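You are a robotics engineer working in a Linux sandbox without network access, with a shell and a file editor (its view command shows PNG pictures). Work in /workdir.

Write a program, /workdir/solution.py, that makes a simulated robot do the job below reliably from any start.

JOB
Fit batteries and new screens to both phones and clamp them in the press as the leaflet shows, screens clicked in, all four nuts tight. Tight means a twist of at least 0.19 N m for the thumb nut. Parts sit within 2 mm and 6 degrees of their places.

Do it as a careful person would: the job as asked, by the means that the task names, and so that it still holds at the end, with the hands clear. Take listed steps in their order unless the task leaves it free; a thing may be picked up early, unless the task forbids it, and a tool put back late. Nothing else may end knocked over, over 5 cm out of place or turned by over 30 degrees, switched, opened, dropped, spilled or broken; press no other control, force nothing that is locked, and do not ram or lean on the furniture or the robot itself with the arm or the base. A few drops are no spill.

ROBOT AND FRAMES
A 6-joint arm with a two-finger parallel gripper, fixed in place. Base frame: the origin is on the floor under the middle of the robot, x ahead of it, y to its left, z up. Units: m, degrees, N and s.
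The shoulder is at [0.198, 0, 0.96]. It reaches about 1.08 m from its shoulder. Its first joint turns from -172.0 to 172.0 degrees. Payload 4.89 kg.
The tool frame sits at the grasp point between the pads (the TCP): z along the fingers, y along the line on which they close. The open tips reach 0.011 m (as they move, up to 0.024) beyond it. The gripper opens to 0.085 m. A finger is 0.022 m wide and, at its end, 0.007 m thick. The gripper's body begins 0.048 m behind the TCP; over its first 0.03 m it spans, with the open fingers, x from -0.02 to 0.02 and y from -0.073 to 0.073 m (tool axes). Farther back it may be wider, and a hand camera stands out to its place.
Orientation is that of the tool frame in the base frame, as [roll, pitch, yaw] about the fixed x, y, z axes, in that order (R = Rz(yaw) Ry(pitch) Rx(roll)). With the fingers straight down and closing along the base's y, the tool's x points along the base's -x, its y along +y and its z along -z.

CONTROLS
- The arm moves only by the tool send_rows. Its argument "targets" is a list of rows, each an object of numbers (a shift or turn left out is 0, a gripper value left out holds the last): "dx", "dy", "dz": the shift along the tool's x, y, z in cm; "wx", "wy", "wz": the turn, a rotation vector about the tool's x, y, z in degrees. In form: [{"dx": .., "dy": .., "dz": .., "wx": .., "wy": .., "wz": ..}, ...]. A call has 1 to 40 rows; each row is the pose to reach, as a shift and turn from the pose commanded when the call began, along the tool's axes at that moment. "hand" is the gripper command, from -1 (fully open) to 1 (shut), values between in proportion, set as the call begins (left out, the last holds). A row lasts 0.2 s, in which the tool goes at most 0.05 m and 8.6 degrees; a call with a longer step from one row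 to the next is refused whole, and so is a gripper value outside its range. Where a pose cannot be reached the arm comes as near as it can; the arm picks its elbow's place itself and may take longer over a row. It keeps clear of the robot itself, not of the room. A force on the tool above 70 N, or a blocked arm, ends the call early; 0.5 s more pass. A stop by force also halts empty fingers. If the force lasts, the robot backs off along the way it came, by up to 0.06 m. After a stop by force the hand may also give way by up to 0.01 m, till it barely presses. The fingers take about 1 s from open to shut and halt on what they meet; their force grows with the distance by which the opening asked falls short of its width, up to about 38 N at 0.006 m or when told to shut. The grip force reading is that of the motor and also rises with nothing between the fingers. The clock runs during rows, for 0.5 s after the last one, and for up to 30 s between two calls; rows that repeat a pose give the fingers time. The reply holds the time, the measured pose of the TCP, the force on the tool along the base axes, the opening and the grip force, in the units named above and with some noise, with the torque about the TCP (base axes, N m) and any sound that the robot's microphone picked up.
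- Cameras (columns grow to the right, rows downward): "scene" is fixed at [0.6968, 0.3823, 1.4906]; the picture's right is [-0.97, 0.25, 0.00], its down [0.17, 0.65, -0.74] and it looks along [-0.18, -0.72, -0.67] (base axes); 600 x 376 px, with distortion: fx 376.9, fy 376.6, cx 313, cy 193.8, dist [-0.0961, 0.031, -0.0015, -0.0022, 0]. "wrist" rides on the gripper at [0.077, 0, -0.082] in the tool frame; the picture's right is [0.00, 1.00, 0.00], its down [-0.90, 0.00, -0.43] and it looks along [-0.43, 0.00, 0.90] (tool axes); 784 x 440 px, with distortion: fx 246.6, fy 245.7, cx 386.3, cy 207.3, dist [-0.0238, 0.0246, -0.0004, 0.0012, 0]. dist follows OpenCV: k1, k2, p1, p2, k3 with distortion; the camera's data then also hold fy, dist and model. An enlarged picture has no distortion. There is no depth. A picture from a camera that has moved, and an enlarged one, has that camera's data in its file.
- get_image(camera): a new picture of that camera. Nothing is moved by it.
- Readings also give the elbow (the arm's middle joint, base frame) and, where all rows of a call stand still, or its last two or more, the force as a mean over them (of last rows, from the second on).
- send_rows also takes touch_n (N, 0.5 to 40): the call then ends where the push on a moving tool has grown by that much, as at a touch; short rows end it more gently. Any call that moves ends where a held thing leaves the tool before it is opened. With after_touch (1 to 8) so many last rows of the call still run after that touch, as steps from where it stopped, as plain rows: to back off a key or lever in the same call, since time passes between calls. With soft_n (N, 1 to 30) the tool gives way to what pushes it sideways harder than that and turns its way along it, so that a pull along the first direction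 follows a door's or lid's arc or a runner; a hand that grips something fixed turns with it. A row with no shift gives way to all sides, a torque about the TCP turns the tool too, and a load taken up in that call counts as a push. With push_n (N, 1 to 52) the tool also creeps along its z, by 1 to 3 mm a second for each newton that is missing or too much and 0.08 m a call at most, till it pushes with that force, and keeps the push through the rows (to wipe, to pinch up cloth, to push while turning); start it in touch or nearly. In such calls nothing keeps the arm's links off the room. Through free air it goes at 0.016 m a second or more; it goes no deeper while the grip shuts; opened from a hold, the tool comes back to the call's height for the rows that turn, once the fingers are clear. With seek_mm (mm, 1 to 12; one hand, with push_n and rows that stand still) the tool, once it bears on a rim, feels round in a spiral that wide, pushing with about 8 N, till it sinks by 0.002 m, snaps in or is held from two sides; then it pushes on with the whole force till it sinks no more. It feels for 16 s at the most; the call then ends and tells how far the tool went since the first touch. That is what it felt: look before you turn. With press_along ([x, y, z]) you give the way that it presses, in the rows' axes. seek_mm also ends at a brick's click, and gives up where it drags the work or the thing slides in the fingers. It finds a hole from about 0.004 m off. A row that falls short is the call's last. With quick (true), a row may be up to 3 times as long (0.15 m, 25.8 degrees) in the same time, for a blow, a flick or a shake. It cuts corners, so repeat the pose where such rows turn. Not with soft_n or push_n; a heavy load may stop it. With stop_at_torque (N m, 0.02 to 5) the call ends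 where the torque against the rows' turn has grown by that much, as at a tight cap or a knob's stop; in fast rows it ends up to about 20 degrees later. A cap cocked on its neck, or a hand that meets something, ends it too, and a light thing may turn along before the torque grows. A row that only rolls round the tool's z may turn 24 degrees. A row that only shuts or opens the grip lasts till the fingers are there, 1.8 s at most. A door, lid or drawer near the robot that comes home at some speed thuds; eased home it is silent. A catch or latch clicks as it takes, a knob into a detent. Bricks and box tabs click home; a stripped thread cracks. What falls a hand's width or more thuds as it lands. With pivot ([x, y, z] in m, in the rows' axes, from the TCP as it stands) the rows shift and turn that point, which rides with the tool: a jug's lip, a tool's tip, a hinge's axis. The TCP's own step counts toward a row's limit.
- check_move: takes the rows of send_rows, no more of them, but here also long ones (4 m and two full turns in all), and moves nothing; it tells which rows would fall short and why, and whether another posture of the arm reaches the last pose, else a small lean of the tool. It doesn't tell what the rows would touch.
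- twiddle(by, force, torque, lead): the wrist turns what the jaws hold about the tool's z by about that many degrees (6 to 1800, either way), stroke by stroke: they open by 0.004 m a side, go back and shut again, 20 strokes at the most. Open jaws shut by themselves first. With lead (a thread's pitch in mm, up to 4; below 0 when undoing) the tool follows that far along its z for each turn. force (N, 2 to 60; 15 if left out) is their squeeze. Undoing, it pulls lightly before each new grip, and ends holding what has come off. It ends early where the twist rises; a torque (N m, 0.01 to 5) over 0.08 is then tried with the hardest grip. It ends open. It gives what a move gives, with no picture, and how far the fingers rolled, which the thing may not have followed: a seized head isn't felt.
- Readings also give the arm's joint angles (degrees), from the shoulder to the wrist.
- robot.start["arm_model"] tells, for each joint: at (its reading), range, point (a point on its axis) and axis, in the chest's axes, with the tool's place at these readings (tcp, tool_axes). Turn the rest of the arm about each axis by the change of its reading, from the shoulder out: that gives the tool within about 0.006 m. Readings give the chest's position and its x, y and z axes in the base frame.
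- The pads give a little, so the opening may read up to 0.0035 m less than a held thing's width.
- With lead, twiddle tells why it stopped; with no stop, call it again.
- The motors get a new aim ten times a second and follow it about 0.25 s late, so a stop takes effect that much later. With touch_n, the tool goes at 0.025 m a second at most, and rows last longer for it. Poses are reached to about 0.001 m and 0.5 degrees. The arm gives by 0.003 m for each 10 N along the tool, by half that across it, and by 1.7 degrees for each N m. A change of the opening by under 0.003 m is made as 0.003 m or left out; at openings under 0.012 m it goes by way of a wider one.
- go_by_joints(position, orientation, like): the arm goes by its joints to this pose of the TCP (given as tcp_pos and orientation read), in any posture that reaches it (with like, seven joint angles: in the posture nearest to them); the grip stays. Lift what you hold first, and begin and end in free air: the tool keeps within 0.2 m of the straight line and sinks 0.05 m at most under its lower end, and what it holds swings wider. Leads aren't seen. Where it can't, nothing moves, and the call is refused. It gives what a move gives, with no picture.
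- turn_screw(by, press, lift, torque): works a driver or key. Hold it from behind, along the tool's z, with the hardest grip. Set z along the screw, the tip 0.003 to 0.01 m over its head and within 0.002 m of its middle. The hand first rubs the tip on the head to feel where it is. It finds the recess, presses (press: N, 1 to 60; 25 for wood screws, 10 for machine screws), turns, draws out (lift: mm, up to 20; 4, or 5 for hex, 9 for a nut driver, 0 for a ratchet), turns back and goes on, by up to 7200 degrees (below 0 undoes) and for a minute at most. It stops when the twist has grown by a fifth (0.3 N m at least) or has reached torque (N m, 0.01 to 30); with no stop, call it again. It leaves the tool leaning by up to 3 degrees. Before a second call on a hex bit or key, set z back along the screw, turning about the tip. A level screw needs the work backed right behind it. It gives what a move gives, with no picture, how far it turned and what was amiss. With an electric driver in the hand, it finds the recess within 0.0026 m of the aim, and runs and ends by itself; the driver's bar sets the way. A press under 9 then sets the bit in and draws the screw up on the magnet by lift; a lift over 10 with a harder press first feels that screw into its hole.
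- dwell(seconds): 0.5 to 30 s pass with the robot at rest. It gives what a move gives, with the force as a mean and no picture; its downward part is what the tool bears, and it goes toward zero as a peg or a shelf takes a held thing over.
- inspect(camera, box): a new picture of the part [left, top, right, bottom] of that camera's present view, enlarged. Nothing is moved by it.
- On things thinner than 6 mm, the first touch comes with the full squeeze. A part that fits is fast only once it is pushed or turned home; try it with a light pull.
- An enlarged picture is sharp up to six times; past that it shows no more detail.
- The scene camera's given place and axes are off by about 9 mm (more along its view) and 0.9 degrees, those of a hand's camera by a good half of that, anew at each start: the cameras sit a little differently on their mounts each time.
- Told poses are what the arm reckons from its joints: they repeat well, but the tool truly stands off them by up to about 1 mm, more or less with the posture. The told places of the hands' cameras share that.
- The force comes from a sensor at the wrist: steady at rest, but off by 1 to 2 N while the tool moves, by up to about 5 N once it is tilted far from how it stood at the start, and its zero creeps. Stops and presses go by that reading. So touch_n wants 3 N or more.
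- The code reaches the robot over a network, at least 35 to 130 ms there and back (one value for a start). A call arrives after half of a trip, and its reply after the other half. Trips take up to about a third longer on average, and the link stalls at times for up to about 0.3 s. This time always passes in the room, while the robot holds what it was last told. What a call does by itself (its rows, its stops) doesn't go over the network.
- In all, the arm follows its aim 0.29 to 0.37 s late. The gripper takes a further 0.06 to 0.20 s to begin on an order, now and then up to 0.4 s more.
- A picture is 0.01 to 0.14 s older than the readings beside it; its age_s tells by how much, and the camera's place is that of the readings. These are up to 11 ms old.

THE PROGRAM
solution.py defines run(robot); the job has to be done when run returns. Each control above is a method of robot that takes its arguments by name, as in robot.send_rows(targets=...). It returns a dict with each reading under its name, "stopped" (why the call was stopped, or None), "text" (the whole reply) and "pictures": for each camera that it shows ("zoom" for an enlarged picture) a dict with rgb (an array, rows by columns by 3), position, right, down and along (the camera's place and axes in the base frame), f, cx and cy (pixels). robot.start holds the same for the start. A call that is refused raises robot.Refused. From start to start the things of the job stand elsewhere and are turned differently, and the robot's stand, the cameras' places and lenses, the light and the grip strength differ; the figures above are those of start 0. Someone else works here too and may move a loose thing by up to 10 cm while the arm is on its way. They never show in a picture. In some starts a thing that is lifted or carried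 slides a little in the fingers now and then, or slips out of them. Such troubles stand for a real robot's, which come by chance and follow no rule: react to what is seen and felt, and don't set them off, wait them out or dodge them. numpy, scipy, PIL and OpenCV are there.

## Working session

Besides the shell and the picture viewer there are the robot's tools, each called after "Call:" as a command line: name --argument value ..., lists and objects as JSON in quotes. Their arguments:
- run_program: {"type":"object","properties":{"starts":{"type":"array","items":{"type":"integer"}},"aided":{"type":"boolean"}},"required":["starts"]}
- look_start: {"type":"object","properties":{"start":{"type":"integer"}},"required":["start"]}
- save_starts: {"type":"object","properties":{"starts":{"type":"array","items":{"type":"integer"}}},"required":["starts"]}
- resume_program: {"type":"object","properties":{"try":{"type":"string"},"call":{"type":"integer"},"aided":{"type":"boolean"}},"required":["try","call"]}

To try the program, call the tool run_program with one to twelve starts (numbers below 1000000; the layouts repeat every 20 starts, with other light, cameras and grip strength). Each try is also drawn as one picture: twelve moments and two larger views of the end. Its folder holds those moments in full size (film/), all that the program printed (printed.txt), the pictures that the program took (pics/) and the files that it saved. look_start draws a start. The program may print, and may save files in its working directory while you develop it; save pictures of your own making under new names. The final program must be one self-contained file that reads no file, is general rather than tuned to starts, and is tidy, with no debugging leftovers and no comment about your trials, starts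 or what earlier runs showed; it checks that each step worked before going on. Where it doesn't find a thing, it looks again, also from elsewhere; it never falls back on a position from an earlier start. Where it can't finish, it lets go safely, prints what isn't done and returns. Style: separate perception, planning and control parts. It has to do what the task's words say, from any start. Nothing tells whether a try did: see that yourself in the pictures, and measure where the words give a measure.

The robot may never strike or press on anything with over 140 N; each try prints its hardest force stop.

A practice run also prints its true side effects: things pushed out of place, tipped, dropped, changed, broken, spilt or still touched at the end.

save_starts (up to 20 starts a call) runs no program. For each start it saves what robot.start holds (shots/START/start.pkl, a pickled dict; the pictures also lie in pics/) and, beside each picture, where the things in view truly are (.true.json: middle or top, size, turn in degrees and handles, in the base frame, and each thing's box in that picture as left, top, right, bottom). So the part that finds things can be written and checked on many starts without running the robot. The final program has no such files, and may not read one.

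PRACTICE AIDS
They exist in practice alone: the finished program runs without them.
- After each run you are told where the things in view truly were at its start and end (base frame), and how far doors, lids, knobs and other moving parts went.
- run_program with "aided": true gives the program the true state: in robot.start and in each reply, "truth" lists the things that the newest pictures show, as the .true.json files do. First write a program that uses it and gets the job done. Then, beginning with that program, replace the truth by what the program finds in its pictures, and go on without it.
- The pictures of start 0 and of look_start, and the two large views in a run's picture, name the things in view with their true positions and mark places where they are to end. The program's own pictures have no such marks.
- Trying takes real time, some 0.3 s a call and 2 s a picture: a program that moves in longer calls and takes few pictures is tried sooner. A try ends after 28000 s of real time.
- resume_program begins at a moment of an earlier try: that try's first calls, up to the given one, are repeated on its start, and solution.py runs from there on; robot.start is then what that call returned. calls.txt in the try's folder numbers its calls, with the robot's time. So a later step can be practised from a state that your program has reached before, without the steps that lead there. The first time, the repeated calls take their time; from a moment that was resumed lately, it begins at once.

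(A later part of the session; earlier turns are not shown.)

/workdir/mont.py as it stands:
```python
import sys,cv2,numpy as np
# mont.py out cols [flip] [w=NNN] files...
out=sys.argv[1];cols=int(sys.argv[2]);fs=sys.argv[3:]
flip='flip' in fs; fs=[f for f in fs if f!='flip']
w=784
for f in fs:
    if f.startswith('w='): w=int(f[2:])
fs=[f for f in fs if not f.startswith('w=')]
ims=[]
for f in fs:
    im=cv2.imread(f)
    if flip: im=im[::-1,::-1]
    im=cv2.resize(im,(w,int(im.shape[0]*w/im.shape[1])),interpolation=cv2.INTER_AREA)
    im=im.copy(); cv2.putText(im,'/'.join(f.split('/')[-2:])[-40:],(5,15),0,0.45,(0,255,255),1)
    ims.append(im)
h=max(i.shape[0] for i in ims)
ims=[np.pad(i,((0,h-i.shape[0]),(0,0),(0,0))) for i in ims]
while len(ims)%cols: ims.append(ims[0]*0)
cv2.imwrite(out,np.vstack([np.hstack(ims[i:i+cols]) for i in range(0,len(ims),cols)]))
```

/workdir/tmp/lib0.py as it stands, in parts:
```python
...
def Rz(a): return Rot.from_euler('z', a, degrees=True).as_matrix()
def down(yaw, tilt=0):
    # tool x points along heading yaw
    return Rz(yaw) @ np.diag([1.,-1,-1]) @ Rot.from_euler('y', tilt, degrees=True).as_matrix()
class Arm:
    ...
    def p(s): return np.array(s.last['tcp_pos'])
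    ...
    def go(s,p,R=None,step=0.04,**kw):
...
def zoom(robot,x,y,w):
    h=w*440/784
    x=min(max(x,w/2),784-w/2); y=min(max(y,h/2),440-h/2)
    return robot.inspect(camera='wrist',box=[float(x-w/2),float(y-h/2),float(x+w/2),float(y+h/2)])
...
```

```bash
cd /workdir; sed "s/'stopped in row.*}$/}/; s/the force on the tool changed.*as the tool got//; s/'//g" runs/007_start0/printed.txt | cut -c1-260; cd runs/007_start0; python3 ../../mont.py /workdir/tmp/a.png 3 w=620 body_{pre,held,over,down,left}.png bat_{pre,held,over,down,left}.png scr_{pre,held,over,down,left}.png
```

```text
[0.5499, -0.3502, 0.9501] [-179.8, 0.1, 135.2] [0.0, -0.4, 0.4] [0.05, 0.01, -0.01] 0.0853
[ 0.4961 -0.2953  1.0308] [ 0.7052  0.7091 -0.0025] [ 0.3056 -0.3072 -0.9012]
[0.5499, -0.3502, 0.9501] [-179.8, 0.1, 135.2] [0.0, -0.2, 0.7] [0.02, 0.01, 0.0] 0.0853
[ 0.4961 -0.2953  1.0308] [ 0.7052  0.7091 -0.0025] [ 0.3056 -0.3071 -0.9013]
[0.5499, -0.3502, 0.9501] [-179.8, 0.1, 135.2] [0.2, 0.0, 0.7] [0.0, 0.05, 0.0] 0.0853
[ 0.4961 -0.2953  1.0308] [ 0.7052  0.7091 -0.0025] [ 0.3056 -0.3071 -0.9013]
[0.5499, -0.3502, 0.9501] [-179.8, 0.1, 135.2] [-0.1, -0.3, 0.6] [0.04, -0.01, -0.01] 0.0853
[ 0.4961 -0.2953  1.0308] [ 0.7052  0.7091 -0.0025] [ 0.3056 -0.3072 -0.9013]
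body at {stopped: None, clock: 19.1, tcp_pos: [0.6184, -0.2434, 0.7741], orientation: [179.8, 0.1, 136.4], wrist_force: [0.6, 0.6, -0.6], ft_torque: [-0.07, 0.08, -0.03], finger_gap: 0.0705, grip_force: 0.0}
body grip {stopped: None, clock: 21.5, tcp_pos: [0.6184, -0.2434, 0.7741], orientation: [179.8, 0.1, 136.4], wrist_force: [0.2, 0.5, -0.3], mean force: [0.49, 0.47, -0.31], ft_torque: [-0.08, 0.04, -0.04], finger_gap: 0.058, grip_force: 21.2}
body lifted {stopped: None, clock: 23.3, tcp_pos: [0.6182, -0.2433, 0.8336], orientation: [180.0, -0.2, 136.9], wrist_force: [0.3, 0.5, -1.2], ft_torque: [-0.07, 0.04, -0.03], finger_gap: 0.058, grip_force: 21.7}
body down (expected 0.7744) {stopped: "stopped in row 16: ", clock: 34.4, tcp_pos: [0.6259, -0.4237, 0.7778], orientation: [179.9, -0.2, 135.0], wrist_force: [-0.3, 0.2, 0.7], ft_torque: [-0.02, -0.02, -0.02], finger_gap: 0.058, grip_force: 21.1, }
body open {stopped: None, clock: 36.5, tcp_pos: [0.6259, -0.4237, 0.7778], orientation: [179.9, -0.2, 135.0], wrist_force: [0.4, 0.3, 0.3], mean force: [0.07, 0.2, 0.65], ft_torque: [-0.04, 0.04, -0.02], finger_gap: 0.0644, grip_force: 0.0}
bat at {stopped: None, clock: 50.0, tcp_pos: [0.7746, -0.2838, 0.7781], orientation: [-179.6, -0.3, 136.5], wrist_force: [0.3, -0.1, 0.3], ft_torque: [0.01, 0.04, -0.03], finger_gap: 0.0464, grip_force: 0.0}
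bat grip {stopped: None, clock: 56.7, tcp_pos: [0.7746, -0.2839, 0.7801], orientation: [-179.7, -0.1, 136.5], wrist_force: [-0.2, -0.1, 3.0], mean force: [-0.31, 0.4, 3.2], ft_torque: [0.04, 0.0, 0.0], finger_gap: 0.0304, grip_force: 0.1}
bat lifted {stopped: None, clock: 58.4, tcp_pos: [0.7739, -0.2838, 0.8361], orientation: [179.6, 0.0, 136.5], wrist_force: [-0.4, 0.2, -0.4], ft_torque: [-0.02, -0.05, -0.02], finger_gap: 0.0304, grip_force: 0.1}
bat down (expected 0.7799) {stopped: "stopped in row 20: ", clock: 70.5, tcp_pos: [0.6197, -0.4174, 0.7807], orientation: [-179.9, -0.1, 135.2], wrist_force: [0.5, 0.8, 1.0], ft_torque: [-0.1, 0.07, 0.0], finger_gap: 0.0304, grip_force: 0.2, }
bat open {stopped: None, clock: 72.8, tcp_pos: [0.6197, -0.4174, 0.7808], orientation: [-179.9, 0.0, 135.2], wrist_force: [0.8, 0.7, 0.2], mean force: [0.69, 0.7, 0.31], ft_torque: [-0.08, 0.11, 0.01], finger_gap: 0.0383, grip_force: 0.1}
scr at {stopped: None, clock: 86.2, tcp_pos: [0.6797, -0.1806, 0.7726], orientation: [-180.0, 0.0, 136.6], wrist_force: [-0.1, -0.4, 0.5], ft_torque: [0.06, -0.01, -0.01], finger_gap: 0.0705, grip_force: 0.0}
scr grip {stopped: None, clock: 88.7, tcp_pos: [0.6796, -0.1806, 0.7728], orientation: [-180.0, 0.0, 136.6], wrist_force: [-0.1, -0.3, 1.2], mean force: [-0.18, -0.16, 0.64], ft_torque: [-0.05, -0.07, 0.0], finger_gap: 0.058, grip_force: 20.8}
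scr lifted {stopped: None, clock: 90.5, tcp_pos: [0.6781, -0.1801, 0.8324], orientation: [-180.0, 0.0, 136.6], wrist_force: [0.2, 0.1, -0.5], ft_torque: [-0.02, 0.05, -0.03], finger_gap: 0.058, grip_force: 19.9}
scr down (expected 0.7799) {stopped: "stopped in row 20: ", clock: 102.7, tcp_pos: [0.6261, -0.4241, 0.7809], orientation: [-179.9, -0.1, 135.2], wrist_force: [0.7, 0.2, 1.0], ft_torque: [-0.05, 0.11, 0.0], finger_gap: 0.058, grip_force: 20.5, }
scr open {stopped: None, clock: 104.8, tcp_pos: [0.6261, -0.4241, 0.7809], orientation: [-179.9, -0.1, 135.2], wrist_force: [0.7, 0.6, 0.2], mean force: [0.67, 0.46, 0.43], ft_torque: [-0.07, 0.1, 0.0], finger_gap: 0.0641, grip_force: 0.0}
```

View /workdir/tmp/a.png

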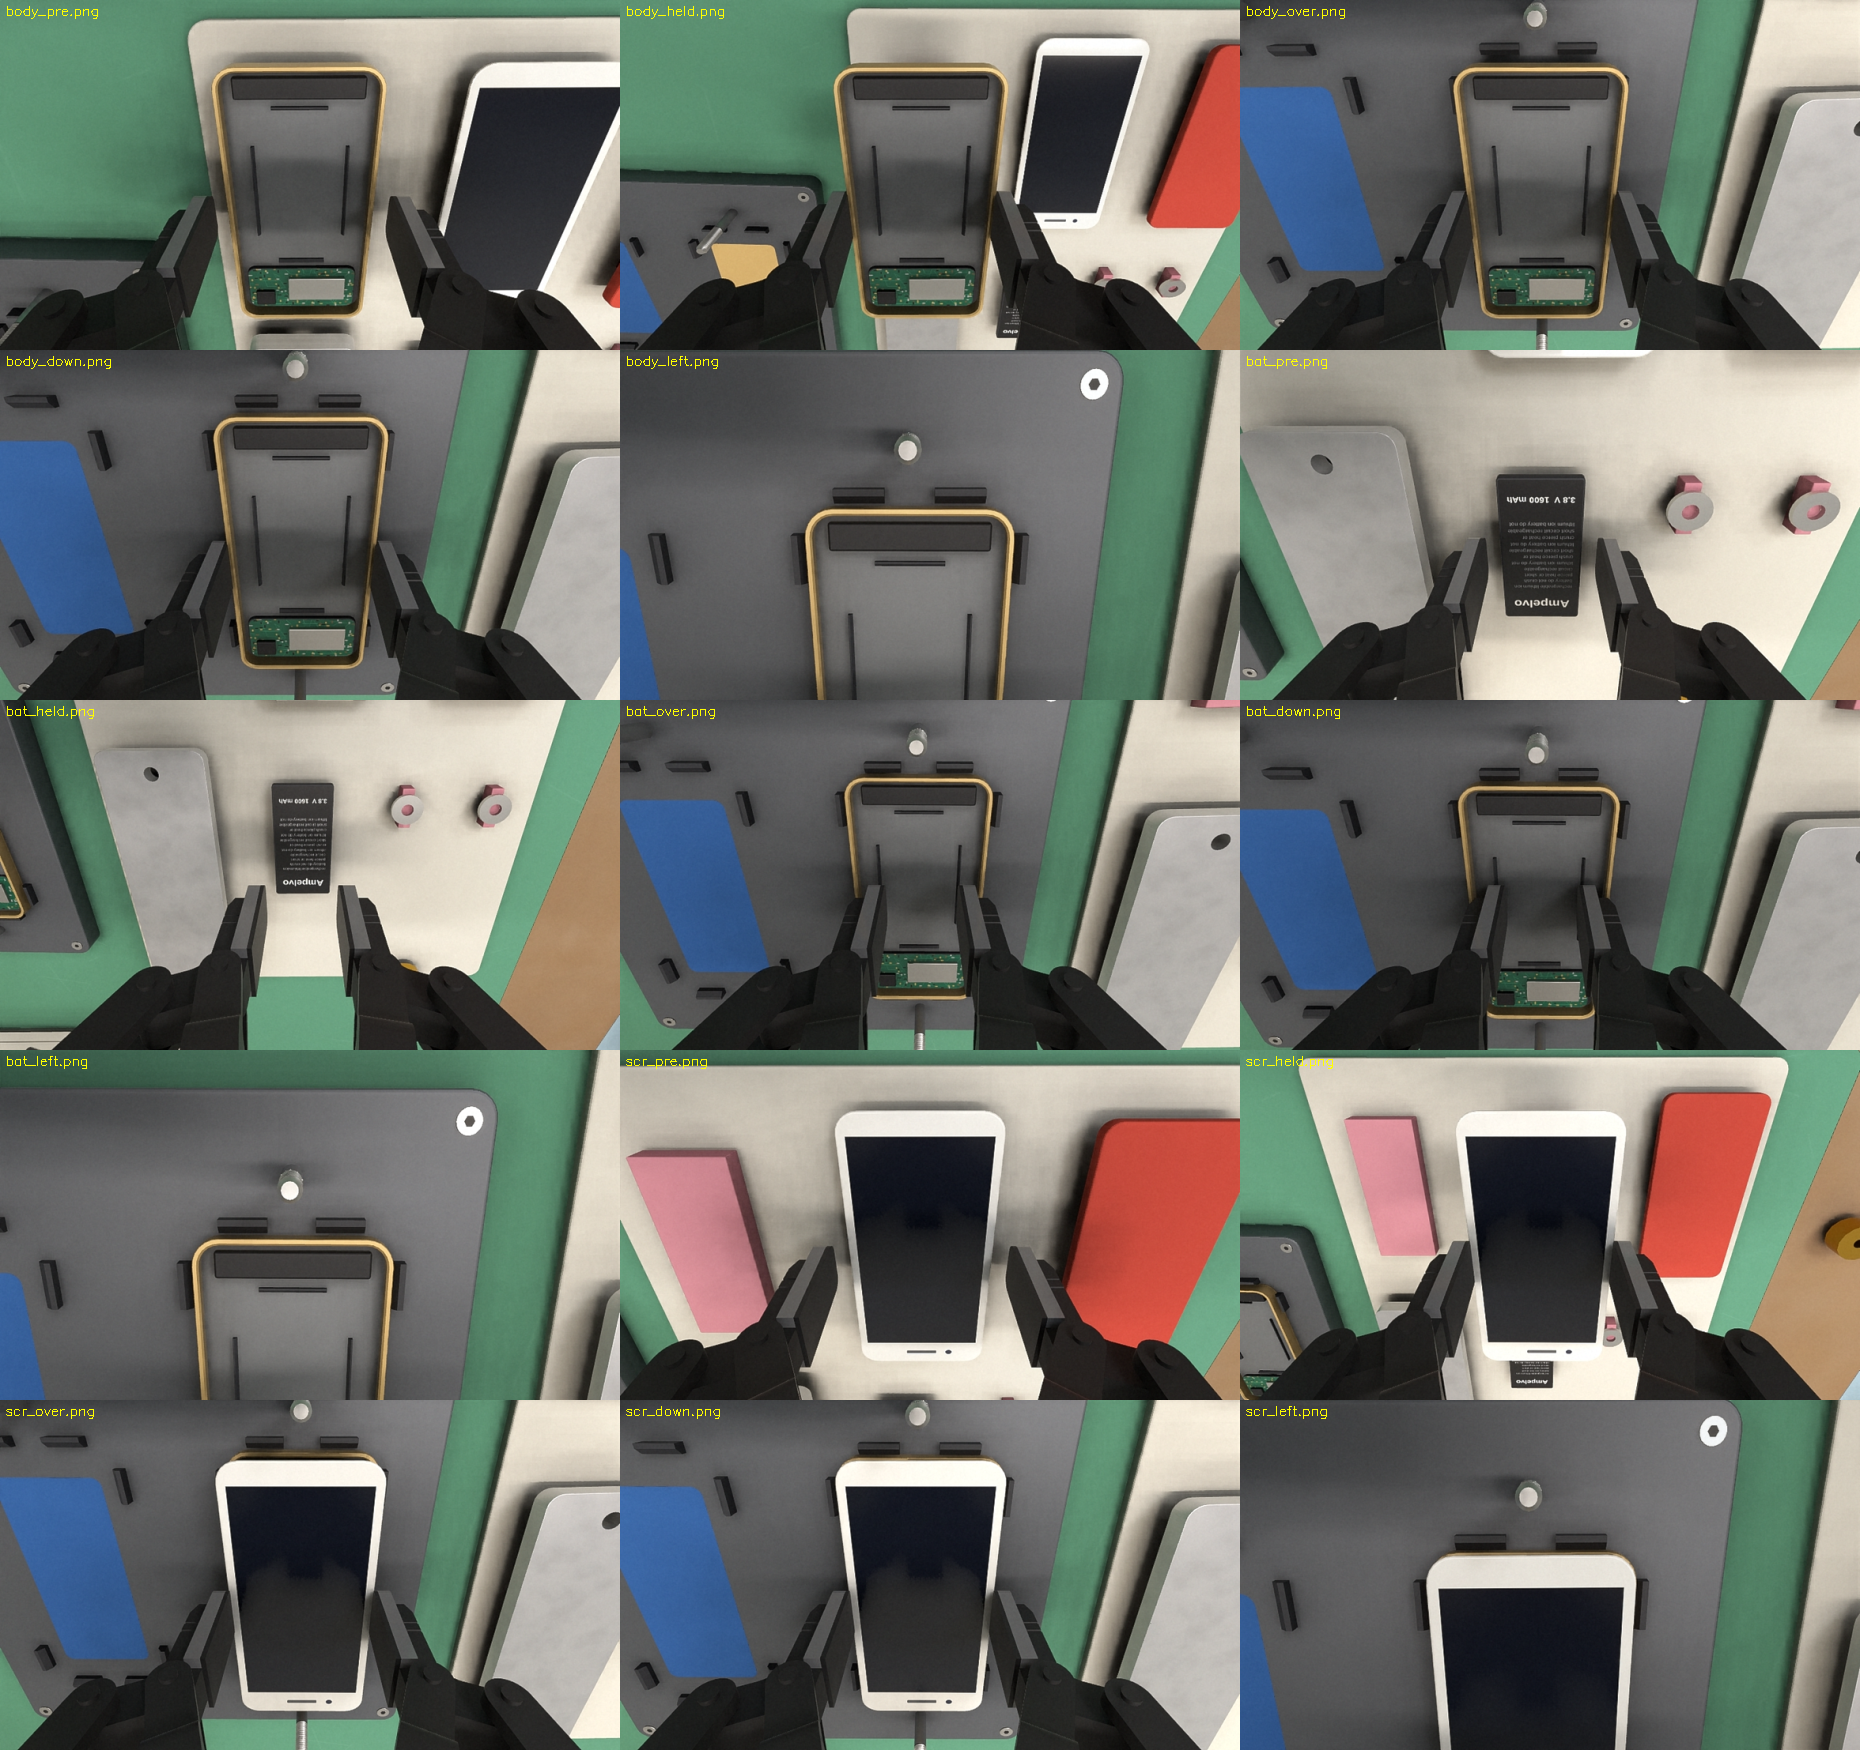

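```bash
cd /workdir; cat tmp/lib0.py tmp/lib1.py > solution.py; cat >> solution.py <<'E'
def run(robot):
    a=Arm(robot)
    # dead-reckoned commanded pose
    pc=a.p.copy(); Rc=a.R.copy()
    def cmd(p,R,step=0.04,rep=1,tag=''):
        nonlocal pc,Rc
        d=Rc.T@(np.array(p)-pc); w=Rot.from_matrix(Rc.T@R).as_rotvec(degrees=True)
        n=max(1,int(np.ceil(max(np.linalg.norm(d)/step,np.linalg.norm(w)/8))))
        rows=[dict(zip(['dx','dy','dz','wx','wy','wz'],map(float,[*(d*100*i/n),*(w*i/n)]))) for i in range(1,n+1)]
        a.last=robot.send_rows(targets=rows+[rows[-1]]*rep)
        pc=np.array(p,float);Rc=R
        print(tag,np.round(1e3*(a.p-pc),1),np.round(Rot.from_matrix(a.R@Rc.T).as_rotvec(degrees=True),2),a.last['clock'])
    R=down(135); P=np.array([0.62,-0.42,0.85])
    cmd(P,R,tag='go')
    for i in range(3): cmd(P,R,tag='same')
    for ax in range(3):
        for s in [1]*8+[-1]*8:
            P=P+np.eye(3)[ax]*0.0002*s; cmd(P,R,tag=f'ax{ax} {s}')
    for s in [1]*6+[-1]*6:
        R=Rz(0.15*s)@R; cmd(P,R,tag=f'yaw {s}')
    for s in [1]*6+[-1]*6:
        R=R@Rot.from_euler('y',0.15*s,degrees=True).as_matrix(); cmd(P,R,tag=f'pitch {s}')
    for i in range(10):
        P=P-[0,0,0.003]; cmd(P,R,step=0.001,tag='down3')
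    for Q in [[0.77,-0.28,0.85],[0.62,-0.42,0.85],[0.32,-0.53,0.85],[0.62,-0.42,0.85]]:
        cmd(Q,R,tag='far'); cmd(Q,R,tag='same',rep=5); cmd(np.array(Q)-[0,0,0.02],R,tag='d20',step=0.005);cmd(np.array(Q)-[0,0,0.04],R,tag='d20',step=0.005)
E
```

```text
(no output)
```

Call:
run_program --starts '[0]' --aided true

```text
start 0: the program ran to its end; ended at 135 s after 102 calls; force stops 0; side effects: none; picture: runs/008_start0/film.png
truly, at the start (base frame, m): gold phone body middle [0.619, -0.244, 0.756], turned -133.0 degrees; slim battery middle [0.774, -0.284, 0.755], turned -133.0 degrees; silicone pad middle [0.74, -0.116, 0.755], turned -133.0 degrees; press plate middle [0.746, -0.365, 0.757], turned -133.0 degrees; washer middle [0.801, -0.226, 0.754], turned -133.0 degrees; washer middle [0.835, -0.19, 0.754], turned -133.0 degrees; blue phone body middle [0.32, -0.531, 0.756], turned -131.0 degrees; slim battery middle [0.375, -0.681, 0.755], turned -131.0 degrees; silicone pad middle [0.205, -0.664, 0.755], turned -131.0 degrees; press plate middle [0.453, -0.645, 0.757], turned -131.0 degrees; washer middle [0.321, -0.714, 0.754], turned -131.0 degrees; washer middle [0.288, -0.752, 0.754], turned -131.0 degrees; white screen middle [0.679, -0.18, 0.754], turned -133.0 degrees; thumb nut middle [0.912, -0.31, 0.752], turned 81.0 degrees; thumb nut middle [0.84, -0.059, 0.747], turned -150.0 degrees; black screen middle [0.263, -0.598, 0.754], turned -131.0 degrees
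truly, at the end (base frame, m): gold phone body middle [0.619, -0.244, 0.756], turned -133.0 degrees; slim battery middle [0.774, -0.284, 0.755], turned -133.0 degrees; silicone pad middle [0.74, -0.116, 0.755], turned -133.0 degrees; press plate middle [0.746, -0.365, 0.757], turned -133.0 degrees; washer middle [0.801, -0.226, 0.754], turned -133.0 degrees; washer middle [0.835, -0.19, 0.754], turned -133.0 degrees; blue phone body middle [0.32, -0.531, 0.756], turned -131.0 degrees; slim battery middle [0.375, -0.681, 0.755], turned -131.0 degrees; silicone pad middle [0.205, -0.664, 0.755], turned -131.0 degrees; press plate middle [0.453, -0.645, 0.757], turned -131.0 degrees; white screen middle [0.679, -0.18, 0.754], turned -133.0 degrees; thumb nut middle [0.912, -0.31, 0.752], turned 81.0 degrees; thumb nut middle [0.84, -0.059, 0.747], turned -150.0 degrees; black screen middle [0.263, -0.598, 0.754], turned -131.0 degrees; thumb nut middle [0.665, -0.599, 0.747], turned -140.0 degrees; thumb nut middle [0.44, -0.521, 0.747], turned -152.0 degrees
1 ] 56.6
ax2 -1 [ 0.   0.2 -0.3] [ 0.14 -0.14  0.1 ] 57.8
ax2 -1 [ 0.   0.2 -0.1] [ 0.14 -0.14  0.1 ] 58.9
ax2 -1 [0.  0.2 0.1] [ 0.14 -0.14  0.1 ] 60.0
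ax2 -1 [0.  0.2 0.3] [ 0.14 -0.14  0.1 ] 61.2
yaw 1 [0.  0.2 0.3] [ 0.14 -0.14 -0.05] 62.3
yaw 1 [0.  0.2 0.3] [ 0.14 -0.14 -0.2 ] 63.5
yaw 1 [0.  0.2 0.3] [ 0.14 -0.14 -0.35] 64.6
yaw 1 [0.  0.2 0.3] [ 0.14 -0.14 -0.  ] 65.7
yaw 1 [0.  0.2 0.3] [ 0.14 -0.14 -0.15] 66.8
yaw 1 [0.  0.2 0.3] [ 0.14 -0.14 -0.3 ] 68.0
yaw -1 [0.  0.2 0.3] [ 0.14 -0.14 -0.15] 69.1
yaw -1 [0.  0.2 0.3] [ 0.14 -0.14 -0.  ] 70.2
yaw -1 [0.  0.2 0.3] [ 0.14 -0.14  0.15] 71.4
yaw -1 [0.  0.2 0.3] [ 0.14 -0.14  0.3 ] 72.5
yaw -1 [0.  0.2 0.3] [ 0.14 -0.14 -0.05] 73.7
yaw -1 [0.  0.2 0.3] [ 0.14 -0.14  0.1 ] 74.8
pitch 1 [0.  0.2 0.3] [ 0.04 -0.25  0.1 ] 75.9
pitch 1 [0.1 0.1 0.4] [-0.    0.14  0.1 ] 77.1
pitch 1 [0.1 0.2 0.4] [-0.11  0.04  0.1 ] 78.2
pitch 1 [0.1 0.2 0.4] [-0.21 -0.07  0.1 ] 79.3
pitch 1 [0.1 0.2 0.4] [-0.32 -0.18  0.1 ] 80.5
pitch 1 [0.1 0.1 0.3] [0.21 0.07 0.1 ] 81.6
pitch -1 [0.2 0.1 0.4] [0.32 0.18 0.1 ] 82.7
pitch -1 [ 0.3 -0.1  0. ] [-0.21 -0.07  0.1 ] 83.8
pitch -1 [ 0.3 -0.1 -0.1] [-0.11  0.04  0.1 ] 85.0
pitch -1 [ 0.3 -0.1 -0.1] [-0.    0.14  0.1 ] 86.1
pitch -1 [ 0.3 -0.1 -0.1] [0.11 0.25 0.1 ] 87.3
pitch -1 [ 0.2  0.  -0.1] [ 0.14 -0.14  0.1 ] 88.4
down3 [0.  0.3 0. ] [ 0.14 -0.14  0.1 ] 89.9
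down3 [ 0.2  0.1 -0.2] [ 0.14 -0.14  0.1 ] 91.5
down3 [ 0.1  0.  -0.6] [ 0.14 -0.14  0.1 ] 93.0
down3 [ 0.   0.2 -0.1] [ 0.14 -0.14  0.1 ] 94.5
down3 [0.2 0.3 0.1] [ 0.14 -0.14  0.1 ] 96.1
down3 [0.4 0.2 0.1] [ 0.14 -0.14  0.1 ] 97.6
down3 [0.2 0.3 0. ] [ 0.14 -0.14  0.1 ] 99.1
down3 [0.3 0.1 0. ] [ 0.14 -0.14  0.1 ] 100.7
down3 [0.3 0.2 0. ] [ 0.14 -0.14  0.1 ] 102.2
down3 [0.5 0.1 0. ] [ 0.14 -0.14  0.1 ] 103.7
far [ 0.1 -0.3 -0.1] [-0.   0.   0.1] 105.9
same [ 0.2 -0.1 -0.2] [ 0.07 -0.07  0.1 ] 107.8
d20 [ 0.1 -0.2 -0.1] [ 0.07 -0.07  0.1 ] 109.5
d20 [ 0.1 -0.1 -0.2] [-0.   0.   0.1] 111.3
far [-0.6 -0.1  0. ] [ 0.07 -0.07  0.1 ] 113.4
same [-0.4  0.1  0. ] [-0.   0.   0.1] 115.3
d20 [-0.6 -0.1  0. ] [-0.   0.   0.1] 117.1
d20 [-0.1  0.  -0.5] [-0.   0.   0.1] 118.8
far [-0.2 -0.5  0.2] [ 0.07 -0.07  0.1 ] 121.5
same [ 0.  -0.4  0.1] [-0.   0.   0.1] 123.5
d20 [ 0.  -0.1 -0.4] [-0.   0.   0.1] 125.2
d20 [ 0.  -0.2  0.3] [-0.   0.   0.1] 127.0
far [-0.4  0.4  0.1] [-0.   0.   0.1] 129.7
same [-0.5  0.3  0.1] [-0.   0.   0.1] 131.6
d20 [-0.5  0.2  0.2] [-0.   0.   0.1] 133.4
d20 [0.  0.2 0.1] [-0.   0.   0.1] 135.2
```

```bash
cd /workdir; cat runs/008_start0/printed.txt | paste - - | column -t -s$'\t'
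```

```text
bash: column: command not found
```

```bash
cd /workdir; head -52 runs/008_start0/printed.txt | paste - - 
```

```text
go [0.  0.5 0. ] [ 0.21 -0.07  0.1 ] 3.3	same [-0.2  0.2  0.2] [ 0.14 -0.14  0.1 ] 4.4
same [-0.2  0.1  0.2] [ 0.14 -0.14  0.1 ] 5.6	same [-0.2  0.2  0.2] [ 0.14 -0.14  0.1 ] 6.7
ax0 1 [-0.4  0.2  0.2] [ 0.14 -0.14  0.1 ] 7.8	ax0 1 [-0.6  0.2  0.2] [ 0.14 -0.14  0.1 ] 9.0
ax0 1 [-0.8  0.2  0.2] [ 0.14 -0.14  0.1 ] 10.1	ax0 1 [-1.   0.2  0.2] [ 0.14 -0.14  0.1 ] 11.3
ax0 1 [-0.1  0.   0. ] [ 0.14 -0.14  0.1 ] 12.4	ax0 1 [-0.3  0.   0. ] [ 0.14 -0.14  0.1 ] 13.5
ax0 1 [-0.5  0.   0. ] [ 0.14 -0.14  0.1 ] 14.7	ax0 1 [-0.7  0.   0. ] [ 0.14 -0.14  0.1 ] 15.8
ax0 -1 [-0.5  0.   0. ] [ 0.14 -0.14  0.1 ] 16.9	ax0 -1 [-0.3  0.   0. ] [ 0.14 -0.14  0.1 ] 18.1
ax0 -1 [-0.1  0.   0. ] [ 0.14 -0.14  0.1 ] 19.2	ax0 -1 [0.1 0.  0. ] [ 0.14 -0.14  0.1 ] 20.3
ax0 -1 [0.3 0.  0. ] [ 0.14 -0.14  0.1 ] 21.5	ax0 -1 [-0.4  0.4  0.4] [ 0.14 -0.14  0.1 ] 22.6
ax0 -1 [-0.2  0.4  0.4] [ 0.14 -0.14  0.1 ] 23.8	ax0 -1 [0.  0.4 0.4] [ 0.14 -0.14  0.1 ] 24.9
ax1 1 [0.  0.2 0.4] [ 0.14 -0.14  0.1 ] 26.0	ax1 1 [0.  0.  0.4] [ 0.14 -0.14  0.1 ] 27.2
ax1 1 [ 0.  -0.2  0.4] [ 0.14 -0.14  0.1 ] 28.3	ax1 1 [ 0.  -0.4  0.4] [ 0.14 -0.14  0.1 ] 29.4
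ax1 1 [ 0.  -0.6  0.4] [ 0.14 -0.14  0.1 ] 30.6	ax1 1 [ 0.  -0.8  0.4] [ 0.14 -0.14  0.1 ] 31.7
ax1 1 [ 0.  -1.   0.4] [ 0.14 -0.14  0.1 ] 32.8	ax1 1 [ 0.2 -0.3  0.2] [ 0.14 -0.14  0.1 ] 34.0
ax1 -1 [ 0.2 -0.2  0.1] [ 0.14 -0.14  0.1 ] 35.1	ax1 -1 [0.3 0.  0.1] [ 0.14 -0.14  0.1 ] 36.2
ax1 -1 [ 0.  -0.6  0.2] [ 0.14 -0.14  0.1 ] 37.4	ax1 -1 [ 0.  -0.4  0.3] [ 0.14 -0.14  0.1 ] 38.5
ax1 -1 [ 0.  -0.2  0.3] [ 0.14 -0.14  0.1 ] 39.6	ax1 -1 [0.  0.  0.3] [ 0.14 -0.14  0.1 ] 40.8
ax1 -1 [0.  0.2 0.3] [ 0.14 -0.14  0.1 ] 41.9	ax1 -1 [0.  0.4 0.3] [ 0.14 -0.14  0.1 ] 43.0
ax2 1 [0.  0.4 0.1] [ 0.14 -0.14  0.1 ] 44.2	ax2 1 [ 0.   0.4 -0.1] [ 0.14 -0.14  0.1 ] 45.3
ax2 1 [ 0.   0.4 -0.3] [ 0.14 -0.14  0.1 ] 46.4	ax2 1 [ 0.   0.4 -0.5] [ 0.14 -0.14  0.1 ] 47.6
ax2 1 [-0.1  0.2  0.3] [ 0.14 -0.14  0.1 ] 48.7	ax2 1 [-0.1  0.2  0.1] [ 0.14 -0.14  0.1 ] 49.8
ax2 1 [-0.1  0.2 -0.1] [ 0.14 -0.14  0.1 ] 51.0	ax2 1 [-0.1  0.2 -0.3] [ 0.14 -0.14  0.1 ] 52.1
ax2 -1 [-0.1  0.2 -0.1] [ 0.14 -0.14  0.1 ] 53.2	ax2 -1 [-0.1  0.2  0.1] [ 0.14 -0.14  0.1 ] 54.4
ax2 -1 [-0.1  0.2  0.3] [ 0.14 -0.14  0.1 ] 55.5	ax2 -1 [-0.1  0.2  0.5] [ 0.14 -0.14  0.1 ] 56.6
ax2 -1 [ 0.   0.2 -0.3] [ 0.14 -0.14  0.1 ] 57.8	ax2 -1 [ 0.   0.2 -0.1] [ 0.14 -0.14  0.1 ] 58.9
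ax2 -1 [0.  0.2 0.1] [ 0.14 -0.14  0.1 ] 60.0	ax2 -1 [0.  0.2 0.3] [ 0.14 -0.14  0.1 ] 61.2
```

```bash
cd /workdir; cat tmp/lib0.py tmp/lib1.py > solution.py; cat >> solution.py <<'E'
def run(robot):
    a=Arm(robot)
    pc=a.p.copy(); Rc=a.R.copy(); L=[]
    def cmd(p,R,step=0.04,rep=1,tag='',pic=False,**kw):
        nonlocal pc,Rc
        d=Rc.T@(np.array(p)-pc); w=Rot.from_matrix(Rc.T@R).as_rotvec(degrees=True)
        n=max(1,int(np.ceil(max(np.linalg.norm(d)/step,np.linalg.norm(w)/8)-1e-6)))
        rows=[dict(zip(['dx','dy','dz','wx','wy','wz'],map(float,[*(d*100*i/n),*(w*i/n)]))) for i in range(1,n+1)]
        a.last=robot.send_rows(targets=rows+[rows[-1]]*rep,**kw)
        pc=np.array(p,float);Rc=R
        L.append((tag,pc.copy(),Rc.copy(),a.p,a.R,a.last['elbow'],a.last['joint angles']))
    R=down(135); P=np.array([0.62,-0.42,0.85])
    cmd(P,R,tag='go')
    for ax in range(3):
        for s in [1]*25+[-1]*25:
            P=P+np.eye(3)[ax]*0.0002*s; cmd(P,R,tag=f'ax{ax}')
    rng=np.random.default_rng(0)
    for h,st in [(0.002,0.002),(0.005,0.005),(0.005,0.001),(0.02,0.02),(0.01,0.0005)]:
        for i in range(10):
            Q=P+np.r_[rng.uniform(-0.003,0.003,3)]
            cmd(Q+[0,0,h],R,tag=f'up{h}_{st}'); cmd(Q,R,step=st,tag=f'dn{h}_{st}')
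    for i in range(10):
        Q=P+np.r_[rng.uniform(-0.003,0.003,3)]
        cmd(Q+[0,0,0.005],R,tag=f'upT'); cmd(Q,R,step=0.001,tag=f'dnT',touch_n=6)
    for i in range(20):
        R2=Rot.from_rotvec(rng.uniform(-1,1,3),degrees=True).as_matrix()@R
        cmd(P+[0,0,0.005],Rot.from_rotvec([2,2,2],degrees=True).as_matrix()@R2,tag='upR'); cmd(P,R2,tag='dnR')
    pickle.dump(L,open('L.pkl','wb'))
E
```

```text
(no output)
```

Call:
run_program --starts '[0]' --aided true

```text
start 0: the program ran to its end; ended at 409 s after 311 calls; force stops 0; side effects: none; picture: runs/009_start0/film.png
truly, at the start (base frame, m): gold phone body middle [0.619, -0.244, 0.756], turned -133.0 degrees; slim battery middle [0.774, -0.284, 0.755], turned -133.0 degrees; silicone pad middle [0.74, -0.116, 0.755], turned -133.0 degrees; press plate middle [0.746, -0.365, 0.757], turned -133.0 degrees; washer middle [0.801, -0.226, 0.754], turned -133.0 degrees; washer middle [0.835, -0.19, 0.754], turned -133.0 degrees; blue phone body middle [0.32, -0.531, 0.756], turned -131.0 degrees; slim battery middle [0.375, -0.681, 0.755], turned -131.0 degrees; silicone pad middle [0.205, -0.664, 0.755], turned -131.0 degrees; press plate middle [0.453, -0.645, 0.757], turned -131.0 degrees; washer middle [0.321, -0.714, 0.754], turned -131.0 degrees; washer middle [0.288, -0.752, 0.754], turned -131.0 degrees; white screen middle [0.679, -0.18, 0.754], turned -133.0 degrees; thumb nut middle [0.912, -0.31, 0.752], turned 81.0 degrees; thumb nut middle [0.84, -0.059, 0.747], turned -150.0 degrees; black screen middle [0.263, -0.598, 0.754], turned -131.0 degrees
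truly, at the end (base frame, m): gold phone body middle [0.619, -0.244, 0.756], turned -133.0 degrees; slim battery middle [0.774, -0.284, 0.755], turned -133.0 degrees; silicone pad middle [0.74, -0.116, 0.755], turned -133.0 degrees; press plate middle [0.746, -0.365, 0.757], turned -133.0 degrees; washer middle [0.801, -0.226, 0.754], turned -133.0 degrees; washer middle [0.835, -0.19, 0.754], turned -133.0 degrees; blue phone body middle [0.32, -0.531, 0.756], turned -131.0 degrees; slim battery middle [0.375, -0.681, 0.755], turned -131.0 degrees; silicone pad middle [0.205, -0.664, 0.755], turned -131.0 degrees; press plate middle [0.453, -0.645, 0.757], turned -131.0 degrees; washer middle [0.321, -0.714, 0.754], turned -131.0 degrees; white screen middle [0.679, -0.18, 0.754], turned -133.0 degrees; thumb nut middle [0.912, -0.31, 0.752], turned 81.0 degrees; thumb nut middle [0.84, -0.059, 0.747], turned -150.0 degrees; black screen middle [0.263, -0.598, 0.754], turned -131.0 degrees; thumb nut middle [0.665, -0.599, 0.747], turned -140.0 degrees
```

```bash
cd /workdir; cat > tmp/an.py <<'E'
import pickle,numpy as np
from scipy.spatial.transform import Rotation as Rot
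np.set_printoptions(precision=2,suppress=True,linewidth=200)
L=pickle.load(open('runs/009_start0/L.pkl','rb'))
prev=None
for t,pc,Rc,p,R,e,q in L:
    if t.startswith('ax') and (prev is None or np.linalg.norm(p-prev)>0.00015): print(t,'cmd',(pc-L[0][1])*1e3,'act',(p-L[0][1])*1e3,'tool',L[0][2].T@(p-L[0][1])*1e3,(np.array(e)-L[0][5])*1e3,q)
    prev=p
for tag in dict.fromkeys(l[0] for l in L):
    E=np.array([np.r_[(p-pc)*1e3,Rot.from_matrix(Rc.T@R).as_rotvec(degrees=True)] for t,pc,Rc,p,R,e,q in L if t==tag])
    print(tag,E.mean(0),E.std(0))
    if tag=='dnR': print(E)
E
python3 tmp/an.py
```

```text
ax0 cmd [0.2 0.  0. ] act [-0.2  0.2  0.2] tool [ 0.28 -0.   -0.2 ] [0. 0. 0.] [-48.0, 36.8, 0.0, 85.3, 122.1, 89.8, -3.1]
ax0 cmd [1. 0. 0.] act [ 0.8 -0.1  0.1] tool [-0.64  0.49 -0.1 ] [ 0.  -0.9  0.1] [-47.9, 36.9, 0.0, 85.1, 122.0, 89.8, -3.0]
ax0 cmd [2.4 0.  0. ] act [ 1.9 -0.3  0.3] tool [-1.56  1.13 -0.3 ] [ 1.  -1.  -0.6] [-47.9, 37.0, 0.0, 84.9, 121.9, 89.8, -3.0]
ax0 cmd [4. 0. 0.] act [ 3.  -0.6  0.2] tool [-2.55  1.7  -0.2 ] [ 1.  -1.  -0.6] [-47.8, 37.1, 0.0, 84.7, 121.8, 89.8, -2.9]
ax0 cmd [3.4 0.  0. ] act [ 2.1 -0.3  0.3] tool [-1.7   1.27 -0.3 ] [ 1.  -1.  -0.6] [-47.9, 37.0, 0.0, 84.9, 121.9, 89.8, -3.0]
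ax0 cmd [2. 0. 0.] act [1.  0.2 0.2] tool [-0.57  0.85 -0.2 ] [ 0.  -0.9  0.1] [-47.9, 36.9, 0.0, 85.1, 122.0, 89.8, -3.0]
ax0 cmd [0.6 0.  0. ] act [0.2 0.3 0.1] tool [ 0.07  0.35 -0.1 ] [-0.1 -0.1  0. ] [-48.0, 36.8, 0.0, 85.3, 122.1, 89.8, -3.1]
ax1 cmd [0.  1.6 0. ] act [0.3 1.3 0.2] tool [ 0.71  1.13 -0.2 ] [-0.1 -0.1  1.2] [-47.9, 36.7, 0.0, 85.3, 122.1, 89.8, -3.0]
ax1 cmd [0. 3. 0.] act [-0.3  2.4  0.1] tool [ 1.91  1.48 -0.1 ] [-1.   1.   1.2] [-47.9, 36.6, 0.0, 85.6, 122.2, 89.8, -3.0]
ax1 cmd [0.  4.6 0. ] act [-0.2  3.6  0.2] tool [ 2.69  2.4  -0.2 ] [-1.   1.   1.2] [-47.8, 36.5, 0.0, 85.7, 122.2, 89.8, -2.9]
ax1 cmd [0. 4. 0.] act [-0.1  2.6  0.1] tool [ 1.91  1.77 -0.1 ] [-1.   1.   1.2] [-47.9, 36.6, 0.0, 85.6, 122.2, 89.8, -3.0]
ax1 cmd [0.  2.6 0. ] act [-0.6  1.6  0.3] tool [ 1.56  0.71 -0.3 ] [-1.1  0.1  1.3] [-47.9, 36.6, 0.0, 85.5, 122.2, 89.8, -3.0]
ax1 cmd [0.  1.6 0. ] act [0.3 1.3 0.3] tool [ 0.71  1.13 -0.3 ] [0.  0.  1.2] [-47.9, 36.7, 0.0, 85.3, 122.1, 89.8, -3.0]
ax1 cmd [0. 1. 0.] act [0.  0.3 0.4] tool [ 0.21  0.21 -0.4 ] [0.  0.2 0.4] [-48.0, 36.8, 0.0, 85.3, 122.1, 89.8, -3.1]
ax2 cmd [0.  0.  1.2] act [0.3 0.4 1.2] tool [ 0.07  0.49 -1.2 ] [-1.   0.1  1.2] [-48.0, 36.7, 0.0, 85.2, 121.9, 89.8, -3.1]
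ax2 cmd [0.  0.  2.2] act [0.2 0.3 2.3] tool [ 0.07  0.35 -2.3 ] [-1.   0.1  1.2] [-48.0, 36.6, 0.0, 85.2, 121.8, 89.8, -3.1]
ax2 cmd [0.  0.  3.2] act [0.2 0.4 3.5] tool [ 0.14  0.42 -3.5 ] [-1.   0.9  1.3] [-48.0, 36.6, 0.0, 85.1, 121.7, 89.8, -3.1]
ax2 cmd [0.  0.  4.2] act [0.3 0.1 4.4] tool [-0.14  0.28 -4.4 ] [-0.8  1.1  2.1] [-48.0, 36.5, 0.0, 85.1, 121.6, 89.8, -3.1]
ax2 cmd [0.  0.  3.8] act [0.1 0.1 3.5] tool [ 0.    0.14 -3.5 ] [-0.9  1.   1.1] [-48.0, 36.6, 0.0, 85.1, 121.7, 89.8, -3.1]
ax2 cmd [0.  0.  2.8] act [0.2 0.2 2.2] tool [ 0.    0.28 -2.2 ] [-1.   0.2  1.1] [-48.0, 36.6, 0.0, 85.2, 121.8, 89.8, -3.1]
ax2 cmd [0.  0.  1.8] act [0.1 0.2 1.3] tool [ 0.07  0.21 -1.3 ] [-1.   0.2  1.1] [-48.0, 36.7, 0.0, 85.2, 121.9, 89.8, -3.1]
ax2 cmd [0.  0.  0.8] act [0.  0.3 0.5] tool [ 0.21  0.21 -0.5 ] [-0.2 -0.1  0.2] [-48.0, 36.8, 0.0, 85.2, 122.0, 89.8, -3.1]
go [ 0.   0.5  0.  -0.2  0.1 -0.1] [0. 0. 0. 0. 0. 0.]
ax0 [-0.88 -0.18  0.23 -0.2   0.   -0.1 ] [0.58 0.31 0.08 0.   0.   0.  ]
ax1 [-0.05 -0.76  0.18 -0.2   0.   -0.1 ] [0.29 0.53 0.11 0.   0.   0.  ]
ax2 [ 0.18  0.24 -0.14 -0.2   0.   -0.1 ] [0.1  0.11 0.35 0.   0.   0.  ]
up0.002_0.002 [-0.2  -0.29 -0.13 -0.2   0.   -0.1 ] [0.35 0.18 0.22 0.   0.   0.  ]
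dn0.002_0.002 [-0.14 -0.36 -0.2  -0.2   0.   -0.1 ] [0.36 0.22 0.23 0.   0.   0.  ]
up0.005_0.005 [-0.01 -0.24 -0.11 -0.2   0.   -0.1 ] [0.23 0.31 0.3  0.   0.   0.  ]
dn0.005_0.005 [-0.04 -0.11 -0.17 -0.2   0.   -0.1 ] [0.26 0.34 0.31 0.   0.   0.  ]
up0.005_0.001 [ 0.12 -0.37 -0.1  -0.2   0.   -0.1 ] [0.14 0.12 0.25 0.   0.   0.  ]
dn0.005_0.001 [ 0.13 -0.36 -0.18 -0.2   0.   -0.1 ] [0.25 0.25 0.26 0.   0.   0.  ]
up0.02_0.02 [-0.12 -0.27  0.04 -0.2   0.   -0.1 ] [0.29 0.2  0.26 0.   0.   0.  ]
dn0.02_0.02 [-0.13 -0.23  0.04 -0.2   0.   -0.1 ] [0.2  0.1  0.24 0.   0.   0.  ]
up0.01_0.0005 [-0.03 -0.44  0.08 -0.2   0.   -0.1 ] [0.31 0.26 0.17 0.   0.   0.  ]
dn0.01_0.0005 [ 0.05 -0.49  0.13 -0.2   0.   -0.1 ] [0.21 0.35 0.18 0.   0.   0.  ]
upT [-0.03 -0.33  0.1  -0.2   0.   -0.1 ] [0.25 0.19 0.25 0.   0.   0.  ]
dnT [ 0.02 -0.43  0.38 -0.2   0.   -0.1 ] [0.27 0.31 0.23 0.   0.   0.  ]
upR [-0.15 -0.74  0.07  0.04  0.01  0.07] [0.25 0.25 0.26 0.11 0.1  0.15]
dnR [-0.22 -0.66  0.27  0.02 -0.06 -0.03] [0.27 0.24 0.28 0.1  0.13 0.12]
[[ 0.4  -0.4   0.5   0.07 -0.06 -0.02]
 [-0.1  -0.4   0.3   0.03 -0.14 -0.07]
 [ 0.4  -0.8   0.4   0.07  0.07  0.12]
 [ 0.2  -0.3   0.2   0.04 -0.08 -0.05]
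 [-0.4  -0.4  -0.4   0.01  0.05  0.16]
 [-0.5  -0.7   0.4   0.19  0.   -0.16]
 [-0.3  -0.8   0.4   0.05 -0.21  0.04]
 [-0.4  -0.9   0.1   0.02 -0.2  -0.01]
 [-0.3  -0.8  -0.1   0.17 -0.16 -0.17]
 [-0.3  -0.6   0.8  -0.01  0.3   0.09]
 [-0.5  -0.4   0.    0.01 -0.08 -0.07]
 [-0.3  -0.6   0.4   0.   -0.03 -0.21]
 [-0.2  -0.9   0.3   0.07 -0.19  0.13]
 [-0.2  -0.5   0.8  -0.02  0.14  0.15]
 [-0.3  -0.4   0.5   0.09 -0.19 -0.16]
 [-0.4  -1.1   0.3  -0.01 -0.19  0.03]
 [-0.1  -1.1   0.1  -0.1   0.02 -0.18]
 [-0.6  -0.5   0.   -0.27 -0.05 -0.02]
 [-0.5  -0.8   0.3   0.11 -0.13 -0.1 ]
 [-0.1  -0.8   0.1  -0.14 -0.02 -0.12]]
```

```bash
cd /workdir; cat tmp/lib0.py tmp/lib1.py > solution.py; cat >> solution.py <<'E'
def run(robot):
    a=Arm(robot); L=[]
    a.go([0.60,-0.45,0.85],down(135))
    for key,st,n in [('dx',0.02,12),('dy',0.02,12),('dz',0.02,12),('wz',0.1,12),('wy',0.1,12),('dx',0.004,10),('wz',0.04,10)]:
        for i in range(n):
            a.last=robot.send_rows(targets=[{key:st}]*2)
            z=zoom(robot,392,140,200)['pictures']['zoom']
            L.append((key,a.p,a.R,a.last['orientation'],z))
    pickle.dump(L,open('L.pkl','wb'))
E
```

```text
(no output)
```

Call:
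run_program --starts '[0]' --aided true

```text
start 0: the program ran to its end; ended at 104 s after 161 calls; force stops 0; side effects: none; picture: runs/010_start0/film.png
truly, at the start (base frame, m): gold phone body middle [0.619, -0.244, 0.756], turned -133.0 degrees; slim battery middle [0.774, -0.284, 0.755], turned -133.0 degrees; silicone pad middle [0.74, -0.116, 0.755], turned -133.0 degrees; press plate middle [0.746, -0.365, 0.757], turned -133.0 degrees; washer middle [0.801, -0.226, 0.754], turned -133.0 degrees; washer middle [0.835, -0.19, 0.754], turned -133.0 degrees; blue phone body middle [0.32, -0.531, 0.756], turned -131.0 degrees; slim battery middle [0.375, -0.681, 0.755], turned -131.0 degrees; silicone pad middle [0.205, -0.664, 0.755], turned -131.0 degrees; press plate middle [0.453, -0.645, 0.757], turned -131.0 degrees; washer middle [0.321, -0.714, 0.754], turned -131.0 degrees; washer middle [0.288, -0.752, 0.754], turned -131.0 degrees; white screen middle [0.679, -0.18, 0.754], turned -133.0 degrees; thumb nut middle [0.912, -0.31, 0.752], turned 81.0 degrees; thumb nut middle [0.84, -0.059, 0.747], turned -150.0 degrees; black screen middle [0.263, -0.598, 0.754], turned -131.0 degrees
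truly, at the end (base frame, m): gold phone body middle [0.619, -0.244, 0.756], turned -133.0 degrees; slim battery middle [0.774, -0.284, 0.755], turned -133.0 degrees; silicone pad middle [0.74, -0.116, 0.755], turned -133.0 degrees; press plate middle [0.746, -0.365, 0.757], turned -133.0 degrees; washer middle [0.801, -0.226, 0.754], turned -133.0 degrees; washer middle [0.835, -0.19, 0.754], turned -133.0 degrees; blue phone body middle [0.32, -0.531, 0.756], turned -131.0 degrees; slim battery middle [0.375, -0.681, 0.755], turned -131.0 degrees; silicone pad middle [0.205, -0.664, 0.755], turned -131.0 degrees; press plate middle [0.453, -0.645, 0.757], turned -131.0 degrees; washer middle [0.321, -0.714, 0.754], turned -131.0 degrees; washer middle [0.288, -0.752, 0.754], turned -131.0 degrees; white screen middle [0.679, -0.18, 0.754], turned -133.0 degrees; thumb nut middle [0.912, -0.31, 0.752], turned 81.0 degrees; thumb nut middle [0.84, -0.059, 0.747], turned -150.0 degrees; black screen middle [0.263, -0.598, 0.754], turned -131.0 degrees
```

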